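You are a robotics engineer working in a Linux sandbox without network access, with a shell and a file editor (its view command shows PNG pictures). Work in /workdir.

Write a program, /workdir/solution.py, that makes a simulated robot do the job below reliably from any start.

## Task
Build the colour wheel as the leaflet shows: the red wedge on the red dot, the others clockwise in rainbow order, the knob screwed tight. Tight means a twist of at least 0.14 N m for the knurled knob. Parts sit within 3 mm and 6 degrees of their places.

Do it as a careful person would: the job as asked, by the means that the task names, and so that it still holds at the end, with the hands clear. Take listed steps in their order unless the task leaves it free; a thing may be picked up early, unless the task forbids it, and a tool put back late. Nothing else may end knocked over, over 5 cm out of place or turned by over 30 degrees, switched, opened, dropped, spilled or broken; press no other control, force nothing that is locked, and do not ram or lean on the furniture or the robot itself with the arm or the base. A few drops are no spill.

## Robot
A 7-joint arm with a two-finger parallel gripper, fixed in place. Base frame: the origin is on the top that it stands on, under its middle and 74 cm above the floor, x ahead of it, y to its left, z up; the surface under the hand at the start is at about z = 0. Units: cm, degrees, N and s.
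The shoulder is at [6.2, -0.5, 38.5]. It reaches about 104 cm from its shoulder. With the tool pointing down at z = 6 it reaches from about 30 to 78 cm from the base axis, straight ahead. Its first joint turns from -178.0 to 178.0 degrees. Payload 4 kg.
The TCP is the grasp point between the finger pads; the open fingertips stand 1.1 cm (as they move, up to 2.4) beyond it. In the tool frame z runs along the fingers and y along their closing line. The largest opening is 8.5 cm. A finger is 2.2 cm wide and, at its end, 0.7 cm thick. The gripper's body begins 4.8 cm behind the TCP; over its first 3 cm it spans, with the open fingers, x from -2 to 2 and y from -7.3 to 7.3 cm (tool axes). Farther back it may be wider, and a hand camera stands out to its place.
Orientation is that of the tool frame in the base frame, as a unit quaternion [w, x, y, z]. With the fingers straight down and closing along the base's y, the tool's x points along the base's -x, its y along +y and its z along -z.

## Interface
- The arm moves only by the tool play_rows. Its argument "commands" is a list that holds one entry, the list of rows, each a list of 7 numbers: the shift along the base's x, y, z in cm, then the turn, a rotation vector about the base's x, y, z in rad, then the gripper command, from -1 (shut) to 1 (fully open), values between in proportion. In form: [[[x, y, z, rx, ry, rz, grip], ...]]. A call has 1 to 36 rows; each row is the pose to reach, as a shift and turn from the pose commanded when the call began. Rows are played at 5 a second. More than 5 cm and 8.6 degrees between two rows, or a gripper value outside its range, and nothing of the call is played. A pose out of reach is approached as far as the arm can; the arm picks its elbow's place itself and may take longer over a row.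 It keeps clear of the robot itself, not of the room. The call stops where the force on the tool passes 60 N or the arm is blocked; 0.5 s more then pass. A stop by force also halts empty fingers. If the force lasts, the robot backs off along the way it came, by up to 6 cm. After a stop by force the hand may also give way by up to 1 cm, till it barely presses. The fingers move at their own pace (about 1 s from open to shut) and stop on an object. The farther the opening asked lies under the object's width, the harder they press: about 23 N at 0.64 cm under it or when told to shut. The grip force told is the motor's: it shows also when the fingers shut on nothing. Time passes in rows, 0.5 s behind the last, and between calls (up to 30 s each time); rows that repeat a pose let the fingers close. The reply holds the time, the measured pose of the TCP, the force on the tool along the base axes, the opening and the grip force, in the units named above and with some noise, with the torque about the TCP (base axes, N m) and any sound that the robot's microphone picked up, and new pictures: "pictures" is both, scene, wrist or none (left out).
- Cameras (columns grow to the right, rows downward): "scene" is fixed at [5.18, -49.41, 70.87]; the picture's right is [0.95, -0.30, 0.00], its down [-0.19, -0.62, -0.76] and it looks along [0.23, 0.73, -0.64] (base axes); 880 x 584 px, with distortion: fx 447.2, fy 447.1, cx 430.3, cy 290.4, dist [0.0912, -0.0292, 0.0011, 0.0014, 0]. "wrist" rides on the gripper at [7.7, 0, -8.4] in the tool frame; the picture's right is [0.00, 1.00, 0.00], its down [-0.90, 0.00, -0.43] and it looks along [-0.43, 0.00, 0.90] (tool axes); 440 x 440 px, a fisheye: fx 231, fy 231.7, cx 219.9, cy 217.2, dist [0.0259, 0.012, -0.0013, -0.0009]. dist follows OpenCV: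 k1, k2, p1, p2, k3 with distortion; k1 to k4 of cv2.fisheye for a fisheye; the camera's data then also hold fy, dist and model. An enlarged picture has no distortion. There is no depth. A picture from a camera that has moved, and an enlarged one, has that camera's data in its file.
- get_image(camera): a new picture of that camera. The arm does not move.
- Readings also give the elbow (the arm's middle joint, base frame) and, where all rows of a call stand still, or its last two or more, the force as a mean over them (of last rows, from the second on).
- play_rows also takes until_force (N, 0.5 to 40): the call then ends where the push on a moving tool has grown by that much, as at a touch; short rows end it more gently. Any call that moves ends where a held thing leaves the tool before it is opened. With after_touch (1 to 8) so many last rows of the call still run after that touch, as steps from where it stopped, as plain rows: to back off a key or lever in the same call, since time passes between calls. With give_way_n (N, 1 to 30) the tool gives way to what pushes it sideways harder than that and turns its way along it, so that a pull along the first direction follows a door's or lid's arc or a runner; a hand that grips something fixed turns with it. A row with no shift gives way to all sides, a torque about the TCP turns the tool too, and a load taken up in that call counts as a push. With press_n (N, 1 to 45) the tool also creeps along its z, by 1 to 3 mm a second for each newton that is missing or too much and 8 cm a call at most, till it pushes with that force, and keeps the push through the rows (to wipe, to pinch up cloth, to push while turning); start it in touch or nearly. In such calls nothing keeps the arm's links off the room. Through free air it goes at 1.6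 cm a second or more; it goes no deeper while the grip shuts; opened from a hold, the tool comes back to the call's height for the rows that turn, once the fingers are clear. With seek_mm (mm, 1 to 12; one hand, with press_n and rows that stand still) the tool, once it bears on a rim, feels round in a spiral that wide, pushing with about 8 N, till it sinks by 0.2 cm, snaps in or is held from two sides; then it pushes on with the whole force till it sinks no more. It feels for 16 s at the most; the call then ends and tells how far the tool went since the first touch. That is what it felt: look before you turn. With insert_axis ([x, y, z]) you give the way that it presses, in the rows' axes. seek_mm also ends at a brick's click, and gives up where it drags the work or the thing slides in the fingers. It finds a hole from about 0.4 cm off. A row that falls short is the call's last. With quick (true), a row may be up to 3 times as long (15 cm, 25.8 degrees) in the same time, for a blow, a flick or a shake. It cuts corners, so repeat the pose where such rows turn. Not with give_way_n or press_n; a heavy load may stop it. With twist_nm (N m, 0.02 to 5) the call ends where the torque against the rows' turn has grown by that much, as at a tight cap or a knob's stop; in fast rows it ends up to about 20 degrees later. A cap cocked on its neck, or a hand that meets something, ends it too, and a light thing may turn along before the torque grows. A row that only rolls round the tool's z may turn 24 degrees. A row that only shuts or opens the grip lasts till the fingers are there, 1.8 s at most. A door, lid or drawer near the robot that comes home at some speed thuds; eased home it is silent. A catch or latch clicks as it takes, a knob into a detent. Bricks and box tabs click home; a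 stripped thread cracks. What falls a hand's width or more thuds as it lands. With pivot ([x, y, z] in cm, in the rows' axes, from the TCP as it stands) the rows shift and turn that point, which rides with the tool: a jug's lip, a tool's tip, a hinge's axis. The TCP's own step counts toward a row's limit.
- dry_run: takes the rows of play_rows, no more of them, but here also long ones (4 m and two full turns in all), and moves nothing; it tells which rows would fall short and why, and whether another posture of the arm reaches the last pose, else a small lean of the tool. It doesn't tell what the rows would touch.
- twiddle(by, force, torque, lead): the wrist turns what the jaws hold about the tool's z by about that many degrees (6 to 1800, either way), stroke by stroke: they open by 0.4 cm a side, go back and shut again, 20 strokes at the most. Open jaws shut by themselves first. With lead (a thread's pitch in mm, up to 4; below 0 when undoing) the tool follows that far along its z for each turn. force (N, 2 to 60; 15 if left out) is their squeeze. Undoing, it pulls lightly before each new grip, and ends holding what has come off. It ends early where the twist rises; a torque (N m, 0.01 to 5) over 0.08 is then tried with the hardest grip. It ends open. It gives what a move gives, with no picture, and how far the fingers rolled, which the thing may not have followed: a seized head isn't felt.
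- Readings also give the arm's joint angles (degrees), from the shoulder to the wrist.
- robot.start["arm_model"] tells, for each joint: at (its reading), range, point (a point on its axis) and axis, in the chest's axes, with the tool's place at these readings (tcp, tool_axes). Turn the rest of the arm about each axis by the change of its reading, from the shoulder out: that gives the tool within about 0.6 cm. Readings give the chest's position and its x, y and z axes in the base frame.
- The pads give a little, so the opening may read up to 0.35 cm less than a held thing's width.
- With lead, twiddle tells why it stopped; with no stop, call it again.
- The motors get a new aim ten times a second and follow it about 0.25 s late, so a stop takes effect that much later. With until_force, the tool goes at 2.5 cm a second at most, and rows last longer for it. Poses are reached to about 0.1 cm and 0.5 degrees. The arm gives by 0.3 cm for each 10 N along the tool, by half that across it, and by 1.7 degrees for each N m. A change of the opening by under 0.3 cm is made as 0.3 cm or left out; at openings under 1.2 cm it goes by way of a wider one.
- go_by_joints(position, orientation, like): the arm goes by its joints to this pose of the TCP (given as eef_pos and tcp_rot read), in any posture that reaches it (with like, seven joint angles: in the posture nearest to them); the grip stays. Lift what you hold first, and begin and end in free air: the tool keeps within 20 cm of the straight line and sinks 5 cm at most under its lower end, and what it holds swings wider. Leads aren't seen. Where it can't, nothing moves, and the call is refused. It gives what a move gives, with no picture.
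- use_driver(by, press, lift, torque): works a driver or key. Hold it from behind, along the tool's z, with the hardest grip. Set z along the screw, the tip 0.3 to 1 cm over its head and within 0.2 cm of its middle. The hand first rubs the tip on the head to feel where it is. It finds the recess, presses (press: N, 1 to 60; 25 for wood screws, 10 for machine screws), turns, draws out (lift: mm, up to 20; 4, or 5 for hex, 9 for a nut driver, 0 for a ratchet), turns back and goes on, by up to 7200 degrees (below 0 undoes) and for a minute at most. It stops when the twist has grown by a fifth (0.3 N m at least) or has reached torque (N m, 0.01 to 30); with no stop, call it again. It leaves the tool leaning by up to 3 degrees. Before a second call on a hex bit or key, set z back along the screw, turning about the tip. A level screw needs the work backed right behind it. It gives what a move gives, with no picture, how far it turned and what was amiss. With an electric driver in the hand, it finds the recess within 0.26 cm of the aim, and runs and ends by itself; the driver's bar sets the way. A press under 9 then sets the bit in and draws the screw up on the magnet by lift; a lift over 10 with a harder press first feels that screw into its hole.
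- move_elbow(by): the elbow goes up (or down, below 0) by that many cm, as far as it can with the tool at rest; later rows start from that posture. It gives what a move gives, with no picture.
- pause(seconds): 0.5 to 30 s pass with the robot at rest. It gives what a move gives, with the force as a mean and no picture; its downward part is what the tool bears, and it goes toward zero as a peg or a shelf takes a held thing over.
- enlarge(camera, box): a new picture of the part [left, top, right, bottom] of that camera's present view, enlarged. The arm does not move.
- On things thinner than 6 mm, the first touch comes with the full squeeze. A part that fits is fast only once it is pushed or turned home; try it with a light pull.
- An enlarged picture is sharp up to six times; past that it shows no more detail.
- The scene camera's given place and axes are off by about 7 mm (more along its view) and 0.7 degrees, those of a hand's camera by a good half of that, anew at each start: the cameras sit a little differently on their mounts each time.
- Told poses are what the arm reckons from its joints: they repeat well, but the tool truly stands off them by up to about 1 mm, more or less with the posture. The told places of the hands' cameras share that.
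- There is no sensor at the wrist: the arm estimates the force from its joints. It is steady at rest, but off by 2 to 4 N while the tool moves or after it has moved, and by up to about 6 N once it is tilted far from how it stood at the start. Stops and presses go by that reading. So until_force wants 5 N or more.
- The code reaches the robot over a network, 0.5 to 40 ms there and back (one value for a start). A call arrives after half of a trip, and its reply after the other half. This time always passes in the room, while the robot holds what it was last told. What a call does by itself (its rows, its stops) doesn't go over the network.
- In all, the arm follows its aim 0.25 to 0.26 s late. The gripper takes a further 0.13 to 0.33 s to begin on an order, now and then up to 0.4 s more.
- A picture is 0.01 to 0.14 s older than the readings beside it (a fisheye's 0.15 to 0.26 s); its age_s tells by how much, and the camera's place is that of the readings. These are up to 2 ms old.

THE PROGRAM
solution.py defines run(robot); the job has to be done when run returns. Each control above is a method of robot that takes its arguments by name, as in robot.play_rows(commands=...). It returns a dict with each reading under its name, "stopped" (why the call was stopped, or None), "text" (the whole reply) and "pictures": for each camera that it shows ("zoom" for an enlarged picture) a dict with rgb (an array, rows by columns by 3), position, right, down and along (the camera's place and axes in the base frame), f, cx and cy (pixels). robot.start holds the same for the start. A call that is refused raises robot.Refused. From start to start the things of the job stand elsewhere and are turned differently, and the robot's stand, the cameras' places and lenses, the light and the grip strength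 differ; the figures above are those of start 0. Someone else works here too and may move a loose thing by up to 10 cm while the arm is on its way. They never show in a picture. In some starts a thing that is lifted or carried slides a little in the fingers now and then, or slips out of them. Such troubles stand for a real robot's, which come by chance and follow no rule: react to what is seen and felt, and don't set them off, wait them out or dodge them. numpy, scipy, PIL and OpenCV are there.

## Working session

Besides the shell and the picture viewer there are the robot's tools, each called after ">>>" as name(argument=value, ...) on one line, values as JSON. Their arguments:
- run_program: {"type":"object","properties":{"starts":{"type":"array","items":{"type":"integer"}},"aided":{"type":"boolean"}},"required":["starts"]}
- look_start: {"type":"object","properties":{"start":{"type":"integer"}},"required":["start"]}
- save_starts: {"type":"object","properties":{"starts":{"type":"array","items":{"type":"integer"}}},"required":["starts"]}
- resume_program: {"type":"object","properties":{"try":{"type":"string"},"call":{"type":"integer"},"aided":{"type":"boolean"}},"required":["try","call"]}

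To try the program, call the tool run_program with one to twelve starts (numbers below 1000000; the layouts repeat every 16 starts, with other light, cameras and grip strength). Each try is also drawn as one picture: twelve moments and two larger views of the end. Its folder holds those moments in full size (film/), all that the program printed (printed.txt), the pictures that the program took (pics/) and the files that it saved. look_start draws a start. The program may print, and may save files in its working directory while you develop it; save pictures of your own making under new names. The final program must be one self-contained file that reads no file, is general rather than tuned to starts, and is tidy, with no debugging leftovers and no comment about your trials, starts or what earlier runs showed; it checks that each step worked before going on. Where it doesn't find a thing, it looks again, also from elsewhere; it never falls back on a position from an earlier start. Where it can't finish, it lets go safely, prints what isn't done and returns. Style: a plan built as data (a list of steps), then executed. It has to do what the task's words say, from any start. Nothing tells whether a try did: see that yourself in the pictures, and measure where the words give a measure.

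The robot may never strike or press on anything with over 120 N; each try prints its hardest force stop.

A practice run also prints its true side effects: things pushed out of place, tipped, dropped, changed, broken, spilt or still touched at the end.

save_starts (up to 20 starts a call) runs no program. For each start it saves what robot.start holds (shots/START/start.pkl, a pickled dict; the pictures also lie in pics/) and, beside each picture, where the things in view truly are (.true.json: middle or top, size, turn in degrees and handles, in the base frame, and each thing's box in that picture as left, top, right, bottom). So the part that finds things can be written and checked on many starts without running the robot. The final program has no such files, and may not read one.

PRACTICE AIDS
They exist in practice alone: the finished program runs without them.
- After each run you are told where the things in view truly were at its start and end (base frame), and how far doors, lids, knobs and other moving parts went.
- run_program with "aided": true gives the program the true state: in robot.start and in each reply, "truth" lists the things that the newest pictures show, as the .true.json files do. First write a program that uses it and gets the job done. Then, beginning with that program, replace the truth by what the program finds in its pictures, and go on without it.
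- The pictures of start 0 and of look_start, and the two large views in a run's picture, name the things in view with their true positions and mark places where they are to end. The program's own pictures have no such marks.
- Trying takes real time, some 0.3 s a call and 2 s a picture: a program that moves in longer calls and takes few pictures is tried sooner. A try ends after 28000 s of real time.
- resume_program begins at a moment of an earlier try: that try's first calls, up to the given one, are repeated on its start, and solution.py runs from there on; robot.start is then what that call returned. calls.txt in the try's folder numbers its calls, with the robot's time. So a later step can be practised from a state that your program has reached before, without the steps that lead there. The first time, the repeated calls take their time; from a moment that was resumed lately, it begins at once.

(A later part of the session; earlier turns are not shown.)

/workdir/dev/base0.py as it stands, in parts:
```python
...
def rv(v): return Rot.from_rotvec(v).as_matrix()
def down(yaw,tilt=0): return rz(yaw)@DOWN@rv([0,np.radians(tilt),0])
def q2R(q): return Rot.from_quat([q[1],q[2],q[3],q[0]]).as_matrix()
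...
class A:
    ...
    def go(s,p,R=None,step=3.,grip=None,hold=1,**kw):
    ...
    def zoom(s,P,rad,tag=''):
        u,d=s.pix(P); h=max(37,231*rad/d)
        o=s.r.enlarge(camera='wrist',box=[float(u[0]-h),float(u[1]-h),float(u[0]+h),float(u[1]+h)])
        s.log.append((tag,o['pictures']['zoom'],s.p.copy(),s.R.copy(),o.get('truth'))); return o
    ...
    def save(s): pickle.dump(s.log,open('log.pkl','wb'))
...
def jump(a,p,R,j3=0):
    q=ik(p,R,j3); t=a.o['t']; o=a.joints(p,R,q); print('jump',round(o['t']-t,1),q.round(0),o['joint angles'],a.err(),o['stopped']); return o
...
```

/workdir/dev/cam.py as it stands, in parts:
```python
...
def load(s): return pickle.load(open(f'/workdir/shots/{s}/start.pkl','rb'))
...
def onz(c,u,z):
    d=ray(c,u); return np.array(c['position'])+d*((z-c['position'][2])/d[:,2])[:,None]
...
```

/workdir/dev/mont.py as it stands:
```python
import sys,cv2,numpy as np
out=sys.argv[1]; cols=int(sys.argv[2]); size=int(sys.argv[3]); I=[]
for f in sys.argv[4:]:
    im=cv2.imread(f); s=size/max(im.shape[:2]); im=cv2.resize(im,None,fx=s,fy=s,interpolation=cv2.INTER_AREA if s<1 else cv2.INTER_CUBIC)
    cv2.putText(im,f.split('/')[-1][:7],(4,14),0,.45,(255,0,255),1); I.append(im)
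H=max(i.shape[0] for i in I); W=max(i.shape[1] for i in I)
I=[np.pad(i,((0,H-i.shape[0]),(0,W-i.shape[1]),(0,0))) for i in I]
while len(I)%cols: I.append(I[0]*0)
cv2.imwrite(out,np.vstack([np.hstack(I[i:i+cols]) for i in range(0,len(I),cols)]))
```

View /workdir/pics/m.png

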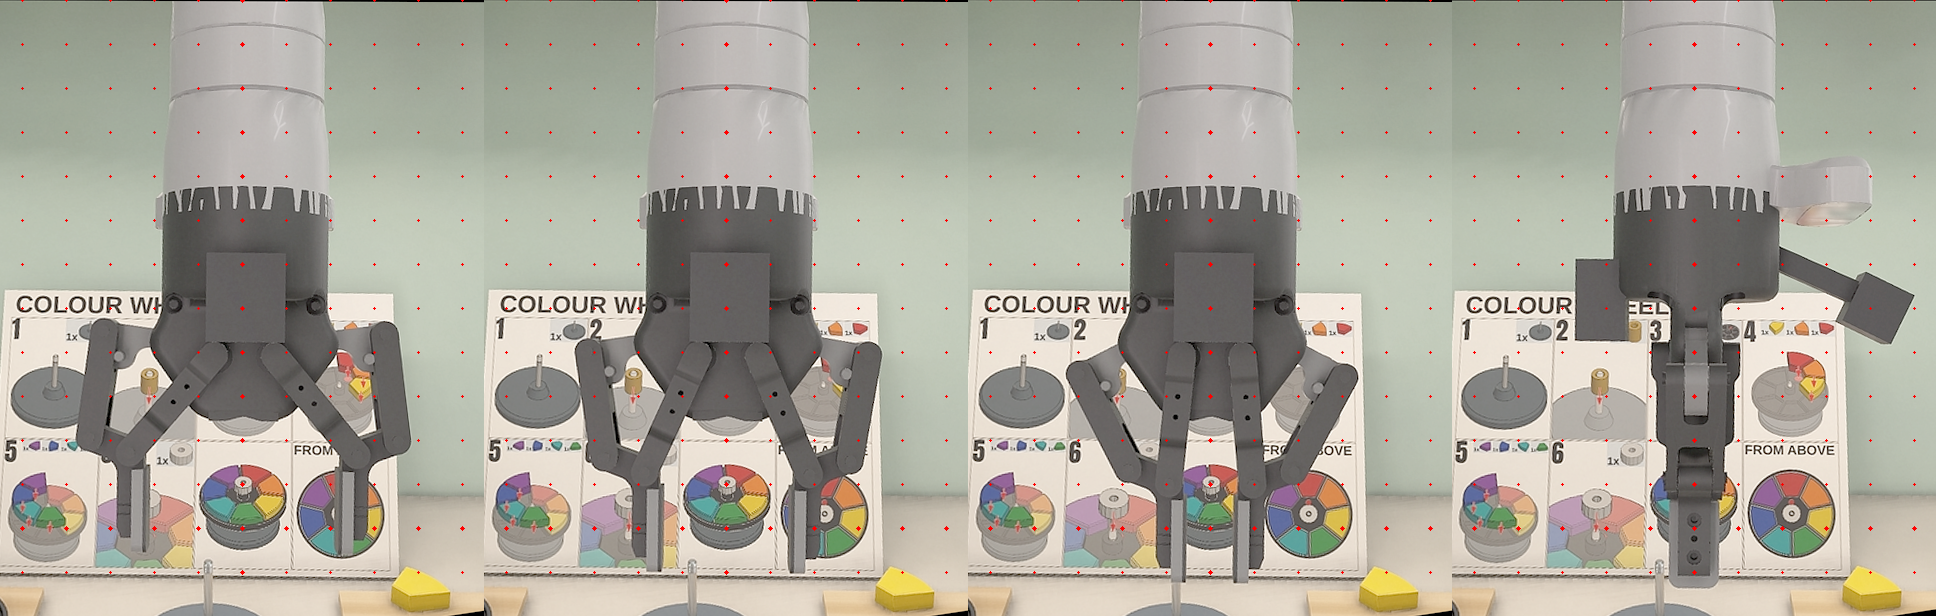

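View /workdir/pics/m2.png

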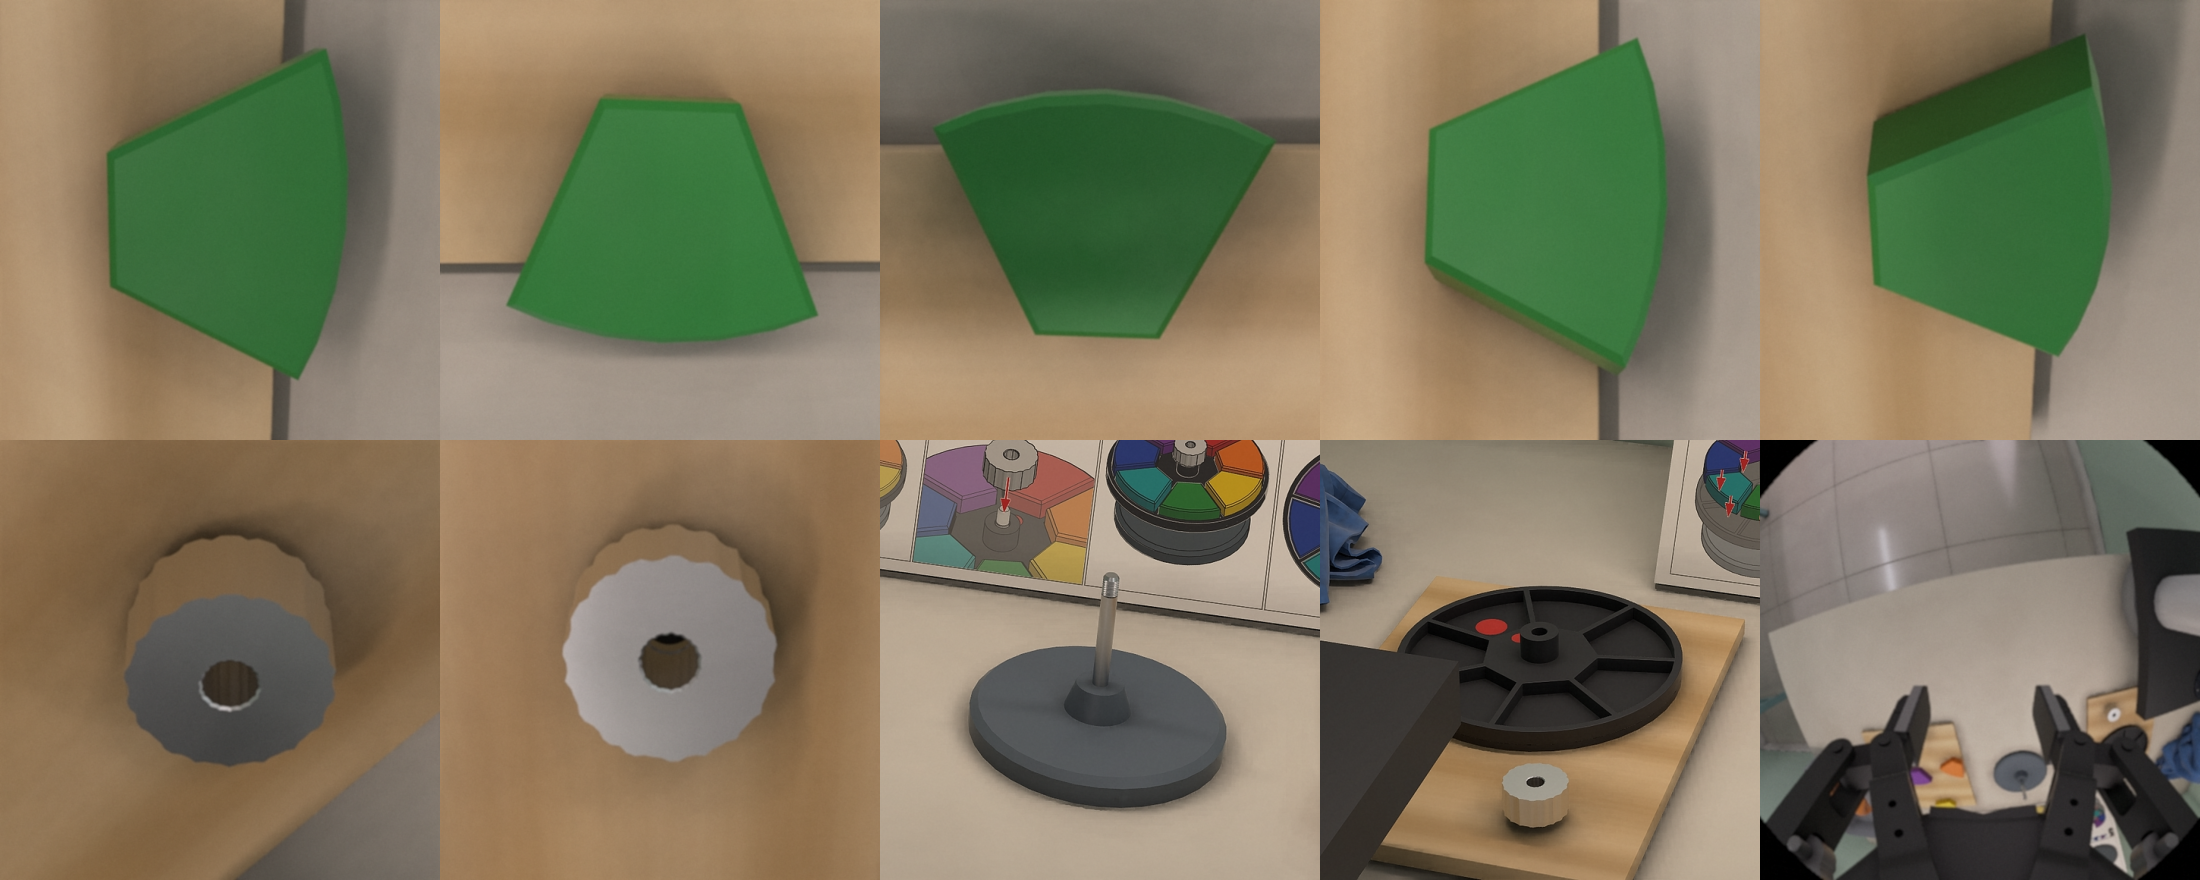

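```bash
cd /workdir/dev; cat > t3.py <<'E'
from cam import *
from base0 import q2R
for s in range(16):
    st=load(s); c=st['pictures']['wrist']; R=q2R(st['tcp_rot']); print(s,(R.T@(c['position']-st['eef_pos'])).round(2),(R.T@c['along']).round(3),c['f'],c['cx'],c['cy'],c['rgb'].shape,c['dist'], st['pictures']['scene']['f'],st['pictures']['scene']['rgb'].shape)
E
python3 t3.py
cat > meas.py <<'E'
from cam import *
from scipy.optimize import least_squares
from scipy.spatial.transform import Rotation as Rot
def camof(c,m):
    R=np.array([c['right'],c['down'],c['along']]); p=np.array(c['position'])+m[3:]@R
    return Rot.from_rotvec(m[:3]).as_matrix()@R,p
def pj(c,m,P):
    R,p=camof(c,m); X=(P-p)@R.T; return X[:,:2]/X[:,2:]*c['f']+[c['cx'],c['cy']]
def circ(r,z,n=72,c=(0,0)):
    a=np.arange(n)*2*np.pi/n; return np.c_[c[0]+r*np.cos(a),c[1]+r*np.sin(a),np.full(n,z)]
def seek(im,u,n,rng):
    t=np.c_[-n[:,1],n[:,0]]; s=np.arange(-rng-1,rng+1.01,.5); pr=0
    for k in(-1.5,0,1.5):
        q=(u[:,None]+s[None,:,None]*n[:,None]+k*t[:,None]).astype(np.float32); pr=pr+cv2.remap(im,q[...,0],q[...,1],cv2.INTER_LINEAR,borderMode=cv2.BORDER_REPLICATE)
    if pr.ndim==2: pr=pr[...,None]
    g=np.linalg.norm(pr[:,2:]-pr[:,:-2],axis=2); s=s[1:-1]; i=np.clip((g*np.exp(-.5*(s/rng)**2)).argmax(1),1,len(s)-2); k=np.arange(len(u))
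    a,b,c=g[k,i-1],g[k,i],g[k,i+1]; d=np.clip(.5*(a-c)/np.minimum(a-2*b+c,-1e-9),-1,1)
    return s[i]+.5*d,b
def fit(views,geom,x0,prior,rngs=(12,6,3,2,2),draw=None):
    """geom(x,k)->(mount, verts, list of ('hull',idx)|('loop',idx)|('line',idx))"""
    x=np.array(x0,float)
    for rng in rngs:
        obs=[]
        for k,(c,im) in enumerate(views):
            m,V,parts=geom(x,k); U=pj(c,m,V); I,J,T=[],[],[]
            for kind,idx in parts:
                idx=np.array(idx)
                if kind=='hull': idx=idx[cv2.convexHull(U[idx].astype(np.float32),returnPoints=False)[:,0]]
                for i,j in zip(idx,np.roll(idx,-1)) if kind!='line' else [idx]:
                    L=np.linalg.norm(U[i]-U[j]); n=max(1,int(L/5))
                    if L<1e-3: continue
                    for t in (np.arange(n)+.5)/n: I.append(i);J.append(j);T.append(t)
            I,J,T=np.array(I),np.array(J),np.array(T)[:,None]; u=pj(c,m,V[I]*(1-T)+V[J]*T); t=U[J]-U[I]; t/=np.linalg.norm(t,axis=1)[:,None]; n=np.c_[t[:,1],-t[:,0]]
            ok=(u>3).all(1)&(u<np.array(im.shape[1::-1])-4).all(1); I,J,T,u,n=I[ok],J[ok],T[ok],u[ok],n[ok]
            d,g=seek(im,u,n,rng); obs.append((I,J,T,u+d[:,None]*n,n,np.clip(g/(.5*np.median(g)),0,1)))
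        def res(x):
            out=[]
            for k,((c,im),(I,J,T,u,n,w)) in enumerate(zip(views,obs)):
                m,V,_=geom(x,k); out.append(w*((pj(c,m,V[I]*(1-T)+V[J]*T)-u)*n).sum(1))
            return np.concatenate(out+[(x-x0)/prior])
        r=least_squares(res,x,loss='cauchy',f_scale=max(.3,rng/5),x_scale=np.minimum(prior,.1)); x=r.x
    print('median res',np.median(np.abs(r.fun)).round(3),len(r.fun))
    if draw:
        O=[]
        for k,((c,im),(I,J,T,u,n,w)) in enumerate(zip(views,obs)):
            m,V,_=geom(x,k); o=cv2.resize(c['rgb'][:,:,::-1],None,fx=2,fy=2,interpolation=cv2.INTER_CUBIC)
            for q in pj(c,m,V[I]*(1-T)+V[J]*T): o[int(2*q[1]+1)%o.shape[0],int(2*q[0]+1)%o.shape[1]]=(0,255,255)
            O.append(o)
        cv2.imwrite('../pics/m.png',np.hstack([O[k] for k in draw]))
    return x
def prep(c): return cv2.GaussianBlur(c['rgb'].astype(np.float32),(0,0),.8)
E
cat > t4.py <<'E'
from meas import *
L=pickle.load(open('../runs/005_start2/log.pkl','rb'))
V=[(l[1],prep(l[1])) for l in L]; tags=[l[0] for l in L]
# rough start from the red dots
for l in L:
    if l[0]!='wheel': continue
    c=l[1]; r=c['rgb'].astype(float); m=((r[...,0]>1.7*r[...,1])&(r[...,0]>90)).astype(np.uint8); n,lab,st,ce=cv2.connectedComponentsWithStats(m)
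    o=np.argsort(-st[1:,4])[:2]+1; print(onz(c,ce[o[0]],1.7).round(2),onz(c,ce[o[1]],2.4).round(2))
names='rx ry rz tx ty tz sx sy wx wy yaw Rs hs Rs2 hs2 Rw hw hub hh hole dr dz drad sr srad ap rib Rin'.split()
x0=np.array([0,0,0,0,0,0,32.6,-36.9,38.9,-15.5,np.radians(185),6.5,1.2,6.25,1.5,7.7,1.2,1.0,2.6,.44,5.2,.5,.85,2.05,.5,2.9,.14,7.3])
pr=np.array([.01,.01,.01,.5,.5,.5,1,1,1,1,.3,.001,.3,.3,.3,.3,.3,.3,.01,.1,.5,.3,.3,.5,.2,.3,.1,.3])
stage=0
def geom(x,k):
    d=dict(zip(names,x)); parts=[]; P=[]
    def add(kind,v):
        n=sum(len(p) for p in P); P.append(v); parts.append((kind,np.arange(n,n+len(v))))
    if tags[k]=='stand':
        add('hull',np.vstack([circ(d['Rs'],0),circ(d['Rs'],d['hs']),circ(d['Rs2'],d['hs2'])]))
        if stage: add('loop',circ(d['Rs2'],d['hs2']))
        return x[:6],np.vstack(P)+[d['sx'],d['sy'],0],parts
    add('hull',np.vstack([circ(d['Rw'],0),circ(d['Rw'],d['hw'])]))
    add('loop',circ(d['hole'],d['hh'],24)); add('loop',circ(d['drad'],d['dz'],24,(d['dr'],0))); add('loop',circ(d['srad'],d['hw'],24,(d['sr'],0)))
    if stage:
        add('loop',circ(d['hub'],d['hh'],24))
        h=np.pi/7
        for j in range(7):
            e=np.array([np.cos(h),np.sin(h)]); n=np.array([np.sin(h),-np.cos(h)])*d['rib']
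            a=e*(d['ap']-n[0])/e[0]+n; b=e*np.sqrt(d['Rin']**2-d['rib']**2)+n; t=np.linspace(1,-1,9)*np.arctan2(b[1],b[0])
            q=np.vstack([a,np.c_[np.cos(t),np.sin(t)]*d['Rin'],a*[1,-1]]); add('loop',np.c_[q,np.full(len(q),d['hw'])]@Rot.from_euler('z',2*h*j).as_matrix().T)
    return x[:6],np.vstack(P)@Rot.from_euler('z',d['yaw']).as_matrix().T+[d['wx'],d['wy'],1.2],parts
x=fit(V,geom,x0,np.where(np.arange(len(pr))<11,pr,.001),(30,20,10))
x=fit(V,geom,x,pr,(10,6,3)); stage=1
x=fit(V,geom,x,pr,(5,3,3,2,2),draw=(0,5))
print({n:round(float(v),3) for n,v in zip(names,x)})
E
python3 t4.py
```

```text
0 [ 7.68  0.06 -8.44] [-0.429  0.001  0.903] 231.0 219.9 217.2 (440, 440, 3) [ 0.0259  0.012  -0.0013 -0.0009] 447.2 (584, 880, 3)
1 [ 7.64  0.06 -8.5 ] [-0.431  0.002  0.902] 231.0 219.9 217.2 (440, 440, 3) [ 0.0259  0.012  -0.0013 -0.0009] 411.3 (584, 880, 3)
2 [ 7.62 -0.07 -8.51] [-0.43   0.001  0.903] 231.0 219.9 217.2 (440, 440, 3) [ 0.0259  0.012  -0.0013 -0.0009] 341.2 (584, 880, 3)
3 [ 7.62 -0.07 -8.49] [-0.429  0.003  0.903] 231.0 219.9 217.2 (440, 440, 3) [ 0.0259  0.012  -0.0013 -0.0009] 365.0 (584, 880, 3)
4 [ 7.74  0.01 -8.51] [-0.432 -0.001  0.902] 231.0 219.9 217.2 (440, 440, 3) [ 0.0259  0.012  -0.0013 -0.0009] 410.4 (584, 880, 3)
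5 [ 7.66  0.06 -8.49] [-0.431 -0.001  0.902] 231.0 219.9 217.2 (440, 440, 3) [ 0.0259  0.012  -0.0013 -0.0009] 326.1 (584, 880, 3)
6 [ 7.7  -0.09 -8.5 ] [-0.431  0.     0.902] 231.0 219.9 217.2 (440, 440, 3) [ 0.0259  0.012  -0.0013 -0.0009] 424.4 (584, 880, 3)
7 [ 7.6  -0.03 -8.54] [-0.43   0.002  0.903] 231.0 219.9 217.2 (440, 440, 3) [ 0.0259  0.012  -0.0013 -0.0009] 365.8 (584, 880, 3)
8 [ 7.64  0.04 -8.51] [-0.43   0.     0.903] 231.0 219.9 217.2 (440, 440, 3) [ 0.0259  0.012  -0.0013 -0.0009] 338.0 (584, 880, 3)
9 [ 7.7   0.05 -8.52] [-0.429 -0.002  0.903] 231.0 219.9 217.2 (440, 440, 3) [ 0.0259  0.012  -0.0013 -0.0009] 424.2 (584, 880, 3)
10 [ 7.63  0.04 -8.51] [-0.429  0.     0.903] 231.0 219.9 217.2 (440, 440, 3) [ 0.0259  0.012  -0.0013 -0.0009] 326.0 (584, 880, 3)
11 [ 7.75 -0.02 -8.48] [-0.431  0.001  0.903] 231.0 219.9 217.2 (440, 440, 3) [ 0.0259  0.012  -0.0013 -0.0009] 398.8 (584, 880, 3)
12 [ 7.63 -0.12 -8.52] [-0.43   0.001  0.903] 231.0 219.9 217.2 (440, 440, 3) [ 0.0259  0.012  -0.0013 -0.0009] 394.7 (584, 880, 3)
13 [ 7.76  0.04 -8.48] [-0.431 -0.     0.902] 231.0 219.9 217.2 (440, 440, 3) [ 0.0259  0.012  -0.0013 -0.0009] 447.3 (584, 880, 3)
14 [ 7.62  0.05 -8.5 ] [-0.43   0.     0.903] 231.0 219.9 217.2 (440, 440, 3) [ 0.0259  0.012  -0.0013 -0.0009] 378.3 (584, 880, 3)
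15 [ 7.72 -0.03 -8.48] [-0.431  0.001  0.903] 231.0 219.9 217.2 (440, 440, 3) [ 0.0259  0.012  -0.0013 -0.0009] 354.3 (584, 880, 3)
[[ 33.56 -16.18   1.7 ]] [[ 36.73 -15.94   2.4 ]]
[[ 33.46 -15.98   1.7 ]] [[ 36.58 -15.72   2.4 ]]
[[ 33.61 -15.79   1.7 ]] [[ 36.77 -15.5    2.4 ]]
[[ 33.84 -15.81   1.7 ]] [[ 37.03 -15.52   2.4 ]]
median res 0.246 1845
median res 0.209 1842
median res 0.25 6090
{'rx': -0.001, 'ry': 0.024, 'rz': -0.062, 'tx': 0.22, 'ty': 0.026, 'tz': -1.169, 'sx': 32.55, 'sy': -36.92, 'wx': 38.878, 'wy': -15.569, 'yaw': 3.158, 'Rs': 6.499, 'hs': 1.579, 'Rs2': 6.838, 'hs2': 0.768, 'Rw': 8.234, 'hw': 1.09, 'hub': 1.117, 'hh': 2.6, 'hole': 0.485, 'dr': 5.505, 'dz': 0.286, 'drad': 0.967, 'sr': 2.123, 'srad': 0.537, 'ap': 3.076, 'rib': 0.153, 'Rin': 7.778}
```

View /workdir/pics/m.png

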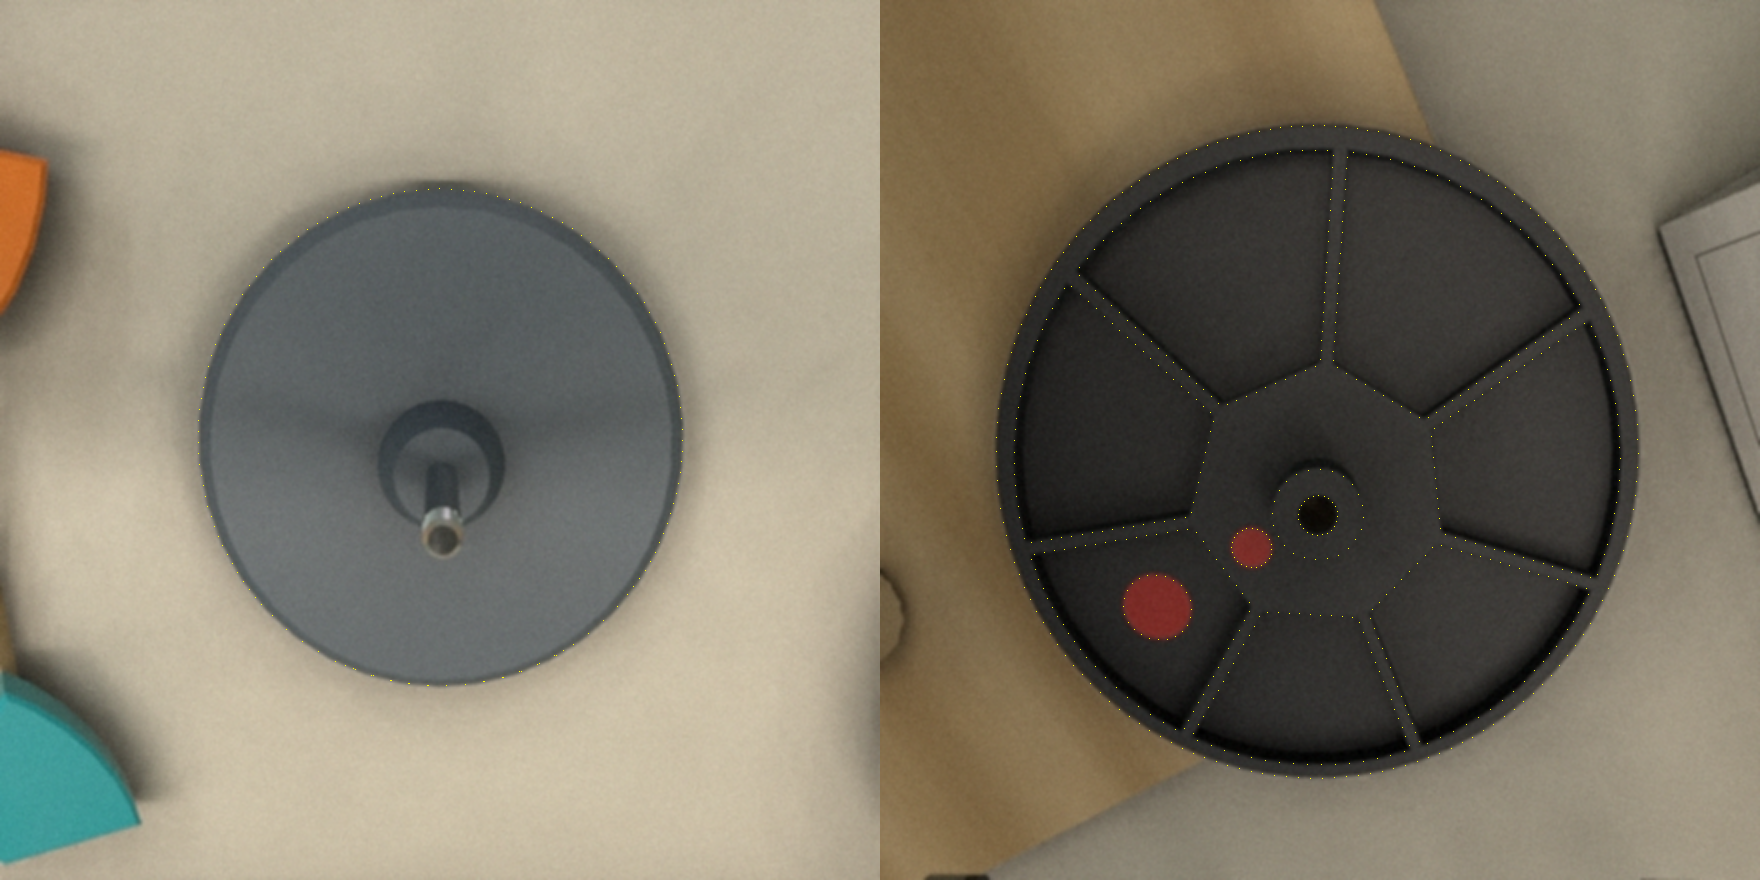

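```bash
cd /workdir; cat dev/base0.py > solution.py; cat >> solution.py <<'E'
def views(a,P,rad,tag,specs,zmin):
    for yaw,tilt,roll,d,off in specs:
        R=down(yaw,tilt)@rv([np.radians(roll),0,0]); v=np.array([-.3+off[0],off[1],1]); v/=np.linalg.norm(v)
        p=np.array(P)-R@(np.array([7.7,0,-8.4])+d*v)
        if p[2]<zmin: p=p-R@v*(zmin-p[2])/(-(R@v)[2])
        jump(a,p,R); a.go(p,R,hold=2); a.zoom(P,rad,tag)
def run(robot):
    a=A(robot)
    T={t['name']:t for t in robot.start['truth']}
    jump(a,[25,-38,24],down(130))
    S=np.array(T['spindle stand']['centre'])-[0,0,1.5]
    views(a,S,8.5,'stand',[(130,0,0,22,(0,0)),(130,0,0,32,(0,0)),(130,0,0,24,(0,.35)),(130,0,0,24,(0,-.35)),(130,0,0,24,(.35,0)),(130,-30,0,25,(0,0)),(130,0,25,25,(0,0)),(130,0,-25,25,(0,0)),(220,0,0,24,(0,0)),(40,0,0,24,(0,0)),(-20,0,0,24,(0,0))],14)
    jump(a,[33,-20,22],down(130))
    W=T['pocket wheel']['centre']
    views(a,W,9,'wheel',[(170,0,0,20,(0,0)),(170,0,0,30,(0,0)),(170,0,0,22,(0,.35)),(170,0,0,22,(0,-.35)),(170,0,0,22,(.35,0)),(170,-30,0,23,(0,0)),(170,0,25,23,(0,0)),(260,-20,0,22,(0,0)),(80,-20,0,22,(0,0))],12)
    jump(a,[33,-30,22],down(110))
    G=T['purple wedge']['centre']
    views(a,G,4,'wedge',[(110,0,0,16,(0,0)),(110,-30,0,18,(0,0)),(110,0,25,18,(0,0)),(110,0,-25,18,(0,0)),(200,0,0,18,(0,0)),(20,0,0,18,(0,0))],9)
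    jump(a,[33,-30,22],down(130))
    K=T['knurled knob']['centre']
    views(a,K,2.5,'knob',[(140,0,0,19,(0,0)),(140,-30,0,20,(0,0)),(180,-20,0,20,(0,0))],12)
    K=T['brass bush']['centre']
    jump(a,[30,-8,16],down(170,-20))
    views(a,K,2.5,'bush',[(170,-30,0,22,(-.15,0)),(140,-35,0,22,(-.15,0))],11)
    a.save()
E
```

```text
(no output)
```

>>> run_program(starts=[3], aided=true)

```text
start 3: the program crashed; ended at 107 s after 67 calls; force stops 0; side effects: none; picture: runs/008_start3/film.png
truly, at the start (base frame, cm): spindle stand middle [28.0, -34.2, 4.6], turned 82.0 degrees; brass bush middle [14.9, -3.5, 1.3], turned 3.0 degrees; pocket wheel middle [36.9, -8.7, 2.5], turned 92.0 degrees; red wedge middle [36.4, -68.7, 2.2], turned -82.0 degrees; orange wedge middle [24.4, -61.1, 2.2], turned -165.0 degrees; yellow wedge middle [44.7, -68.7, 2.2], turned 87.0 degrees; green wedge middle [16.6, -51.3, 1.0], turned 79.0 degrees; teal wedge middle [36.4, -53.7, 2.2], turned -80.0 degrees; blue wedge middle [27.4, -68.7, 2.2], turned -99.0 degrees; purple wedge middle [31.9, -61.2, 2.2], turned -87.0 degrees; knurled knob middle [22.9, -19.4, 2.2], turned -4.0 degrees; wedge board middle [32.0, -61.2, 0.6], turned -90.0 degrees
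truly, at the end (base frame, cm): spindle stand middle [28.0, -34.2, 4.6], turned 82.0 degrees; brass bush middle [14.9, -3.5, 1.3], turned 3.0 degrees; pocket wheel middle [36.9, -8.7, 2.5], turned 92.0 degrees; red wedge middle [36.4, -68.7, 2.2], turned -82.0 degrees; orange wedge middle [24.4, -61.1, 2.2], turned -165.0 degrees; yellow wedge middle [44.7, -68.7, 2.2], turned 87.0 degrees; green wedge middle [16.6, -51.3, 1.0], turned 79.0 degrees; teal wedge middle [36.4, -53.7, 2.2], turned -80.0 degrees; blue wedge middle [27.4, -68.7, 2.2], turned -99.0 degrees; purple wedge middle [31.9, -61.2, 2.2], turned -87.0 degrees; knurled knob middle [22.9, -19.4, 2.2], turned -4.0 degrees; wedge board middle [32.0, -61.2, 0.6], turned -90.0 degrees; rag tub middle [39.9, -84.9, 3.5], turned -90.0 degrees; polishing cloth middle [37.9, -88.6, 3.4], its own corners [[36.3, -77.2, 0.5], [41.8, -86.0, 0.5], [45.2, -95.3, -3.2], [29.2, -86.9, 1.0]], 18% lying open; colour wheel leaflet middle [58.0, -37.7, 13.3], turned -92.0 degrees
3]
elbow: [30.01, -7.3, 72.21]
joints allow a turn about the tool's z of: [260.0, -240.0]
chest position: [-0.01, -0.02, 38.48]
chest axes: [[1.0, 0.0, 0.0], [0.0, 1.0, 0.0], [0.0, 0.0, 1.0]]
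hardest press of base, trunk or arm so far: 35 N
stops so far: 1
jump 3.5 [-46.  38.   0. 119. -31.  42.  62.] [-45.5, 37.6, 0.2, 119.4, -30.5, 42.5, 62.0] (array([-0.005, -0.027, -0.033]), array([-0.07,  0.08,  0.15])) None
jump 4.2 [  8.  33.   0. 127.  38.  32.  37.] [7.9, 33.5, 0.0, 127.1, 38.4, 31.8, 36.9] (array([-0.028, -0.023, -0.029]), array([-0.11,  0.03, -0.14])) None
jump 4.3 [-38.  35.   0. 123. -31.  36. -35.] [-36.9, 34.8, 1.3, 122.7, -31.8, 36.4, -33.7] (array([-0.012, -0.007, -0.049]), array([-0.22, -0.05,  0.1 ])) None
jump 2.2 [-48.  27.   0. 110.   0.  43. -22.] [-47.4, 26.8, 1.3, 110.4, -1.1, 42.8, -20.8] (array([-0.01, -0.03,  0.02]), array([ 0.03, -0.16, -0.21])) None
jump 3.0 [-67.  63.   0.  62.   0.  56.  -3.] [-66.8, 62.7, 0.8, 61.6, -1.1, 55.8, -2.5] (array([-0.039, -0.015,  0.015]), array([ 0.03, -0.16, -0.21])) None
Traceback (most recent call last):
  File "solution.py", line 83, in run
    views(a,G,4,'wedge',[(110,0,0,16,(0,0)),(110,-30,0,18,(0,0)),(110,0,25,18,(0,0)),(110,0,-25,18,(0,0)),(200,0,0,18,(0,0)),(20,0,0,18,(0,0))],9)
    ~~~~~^^^^^^^^^^^^^^^^^^^^^^^^^^^^^^^^^^^^^^^^^^^^^^^^^^^^^^^^^^^^^^^^^^^^^^^^^^^^^^^^^^^^^^^^^^^^^^^^^^^^^^^^^^^^^^^^^^^^^^^^^^^^^^^^^^^^^^^^^
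  File "solution.py", line 71, in views
    jump(a,p,R); a.go(p,R,hold=2); a.zoom(P,rad,tag)
    ~~~~^^^^^^^
  File "solution.py", line 58, in jump
    q=ik(p,R,j3); t=a.o['t']; o=a.joints(p,R,q); print('jump',round(o['t']-t,1),q.round(0),o['joint angles'],a.err(),o['stopped']); return o
                                ~~~~~~~~^^^^^^^
  File "solution.py", line 31, in joints
    o=s.take(s.r.go_by_joints(position=list(map(float,p)),orientation=list(map(float,R2q(R))),**kw)); s.cp,s.cR=np.array(p,float),R.copy(); return o
             ~~~~~~~~~~~~~~~~^^^^^^^^^^^^^^^^^^^^^^^^^^^^^^^^^^^^^^^^^^^^^^^^^^^^^^^^^^^^^^^^^^^^^^
Refused: it found no way there; nothing moved
```

```bash
cd /workdir; grep -n -B3 -A14 "STOP" runs/008_start3/printed.txt | cut -c1-220 | head -40; grep -c jump runs/008_start3/printed.txt; python3 dev/mont.py pics/m.png 7 250 runs/008_start3/pics/*zoom.png
```

```text
17-jump 2.0 [-29.  31.   0. 130.   0.  19.  19.] [-29.9, 30.8, -1.3, 129.8, 1.6, 19.4, 17.3] (array([ 0.065, -0.04 , -0.019]), array([ 0.1 , -0.12,  0.02])) None
18-jump 1.4 [-18.  22.   0. 144.   0.  14.   8.] [-17.9, 21.9, 0.3, 144.2, -0.2, 13.7, 8.4] (array([ 0.005,  0.002, -0.033]), array([-0.13, -0.22,  0.02])) None
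19-jump 3.2 [-13.  51.   0.  88.   2.  72.   2.] [-15.6, 36.6, 0.8, 116.9, 0.7, 42.4, 6.3] (array([-7.391,  0.799, -0.499]), array([ -1.42, -14.08,   0.35])) the arm was blocked (forearm on something outside); the comman
20:STOP None t: 85.7
21-eef_pos: [35.3, -8.9, 14.34]
22-tcp_rot: [-0.02, 0.987, -0.081, -0.138]
23-wrist_force: [2.4, -2.4, -0.3]
24-mean force: [2.39, -2.43, -0.3]
25-wrist_torque: [0.31, 0.31, -0.01]
26-grip_width: 8.5
27-finger_force: 0.1
28-joint angles: [-15.6, 36.6, 0.8, 116.9, 0.7, 42.4, 6.3]
29-elbow: [30.01, -7.3, 72.21]
30-joints allow a turn about the tool's z of: [260.0, -240.0]
31-chest position: [-0.01, -0.02, 38.48]
32-chest axes: [[1.0, 0.0, 0.0], [0.0, 1.0, 0.0], [0.0, 0.0, 1.0]]
33-hardest press of base, trunk or arm so far: 35 N
34-stops so far: 1
27
```

View /workdir/pics/m.png

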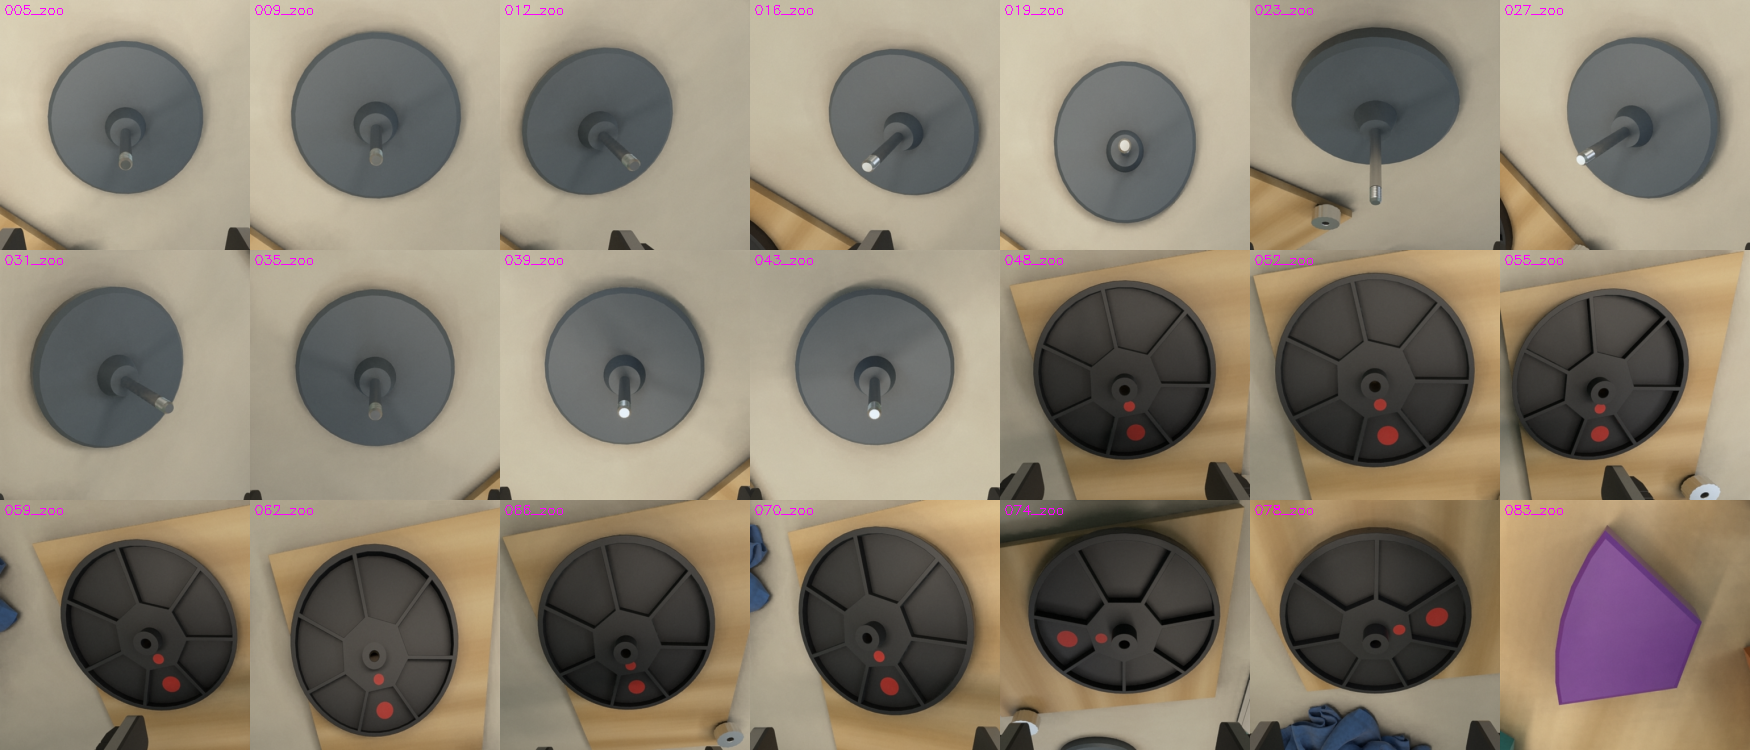

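```bash
cd /workdir/dev; cat >> meas.py <<'E'
import glob
def pics(run,kind='zoom'):
    out=[]
    for f in sorted(glob.glob(f'/workdir/runs/{run}/pics/*_{kind}.json')):
        c=json.load(open(f)); c['rgb']=cv2.imread(f.replace('.json','.png'))[:,:,::-1].copy(); out.append(c)
    return out
E
cat > t4.py <<'E'
from meas import *
C=pics('008_start3')[:20]
V=[(c,prep(c)) for c in C]; tags=['stand']*11+['wheel']*9
names='rx ry rz tx ty tz sx sy wx wy yaw Rs hs Rs2 hs2 Rw hw hub hh hole dr dz drad sr srad ap rib Rin c1 ch c2 wz'.split()
x0=np.array([0,0,0,0,0,0,28,-34.2,36.9,-8.7,np.radians(180),6.5,1.2,6.2,1.5,7.7,1.2,1.05,2.6,.44,5.2,.5,.9,2.05,.5,2.9,.14,7.3,1.6,3,1.2,1.2])
pr=np.array([.01,.01,.01,.5,.5,.5,1,1,1,1,.3,.1,.1,.1,.1,.3,.3,.3,.3,.1,.5,.3,.3,.5,.2,.3,.1,.3,.2,.3,.2,.1])
stage=0
def geom(x,k):
    d=dict(zip(names,x)); parts=[]; P=[]
    def add(kind,v):
        n=sum(len(p) for p in P); P.append(v); parts.append((kind,np.arange(n,n+len(v))))
    if tags[k]=='stand':
        add('hull',np.vstack([circ(d['Rs'],0),circ(d['Rs'],d['hs']),circ(d['Rs2'],d['hs2'])]))
        if stage>1: add('loop',circ(d['Rs2'],d['hs2'])); add('loop',circ(d['c2'],d['ch'],24)); add('hull',np.vstack([circ(d['c2'],d['ch'],24),circ(d['c1'],d['hs2'],24)]))
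        return x[:6],np.vstack(P)+[d['sx'],d['sy'],0],parts
    add('hull',np.vstack([circ(d['Rw'],0),circ(d['Rw'],d['hw'])]))
    add('loop',circ(d['hole'],d['hh'],24)); add('loop',circ(d['drad'],d['dz'],24,(d['dr'],0))); add('loop',circ(d['srad'],d['hw'],24,(d['sr'],0)))
    if stage:
        add('loop',circ(d['hub'],d['hh'],24))
        h=np.pi/7
        for j in range(7):
            e=np.array([np.cos(h),np.sin(h)]); n=np.array([np.sin(h),-np.cos(h)])*d['rib']
            a=e*(d['ap']-n[0])/e[0]+n; b=e*np.sqrt(d['Rin']**2-d['rib']**2)+n; t=np.linspace(1,-1,9)*np.arctan2(b[1],b[0])
            q=np.vstack([a,np.c_[np.cos(t),np.sin(t)]*d['Rin'],a*[1,-1]]); add('loop',np.c_[q,np.full(len(q),d['hw'])]@Rot.from_euler('z',2*h*j).as_matrix().T)
    return x[:6],np.vstack(P)@Rot.from_euler('z',d['yaw']).as_matrix().T+[d['wx'],d['wy'],d['wz']],parts
x=fit(V,geom,x0,np.where(np.arange(len(pr))<11,pr,.001),(20,10,6))
x=fit(V,geom,x,pr,(8,5,3)); stage=1
x=fit(V,geom,x,pr,(5,3,2))
print({n:round(float(v),3) for n,v in zip(names,x)}); stage=2
x=fit(V,geom,x,pr,(4,3,2,2),draw=(5,18))
print({n:round(float(v),3) for n,v in zip(names,x)})
np.save('x8.npy',x)
E
time python3 t4.py
```

```text
median res 0.273 3749
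median res 0.231 3747
median res 0.209 7965
{'rx': -0.001, 'ry': 0.002, 'rz': -0.004, 'tx': 0.032, 'ty': -0.029, 'tz': -0.082, 'sx': 28.016, 'sy': -34.242, 'wx': 36.916, 'wy': -8.696, 'yaw': 3.18, 'Rs': 6.502, 'hs': 1.254, 'Rs2': 6.197, 'hs2': 1.572, 'Rw': 7.809, 'hw': 1.102, 'hub': 1.058, 'hh': 2.547, 'hole': 0.437, 'dr': 5.206, 'dz': 0.376, 'drad': 0.912, 'sr': 2.034, 'srad': 0.506, 'ap': 2.922, 'rib': 0.148, 'Rin': 7.383, 'c1': 1.6, 'ch': 3.0, 'c2': 1.2, 'wz': 1.421}
median res 0.236 10047
{'rx': -0.001, 'ry': 0.002, 'rz': -0.004, 'tx': 0.03, 'ty': -0.022, 'tz': -0.063, 'sx': 28.02, 'sy': -34.245, 'wx': 36.912, 'wy': -8.695, 'yaw': 3.18, 'Rs': 6.494, 'hs': 1.269, 'Rs2': 6.106, 'hs2': 1.682, 'Rw': 7.803, 'hw': 1.088, 'hub': 1.057, 'hh': 2.535, 'hole': 0.437, 'dr': 5.2, 'dz': 0.366, 'drad': 0.912, 'sr': 2.033, 'srad': 0.505, 'ap': 2.92, 'rib': 0.149, 'Rin': 7.376, 'c1': 1.714, 'ch': 3.161, 'c2': 1.212, 'wz': 1.435}
real	0m18.441s
user	0m28.413s
sys	0m0.182s
```

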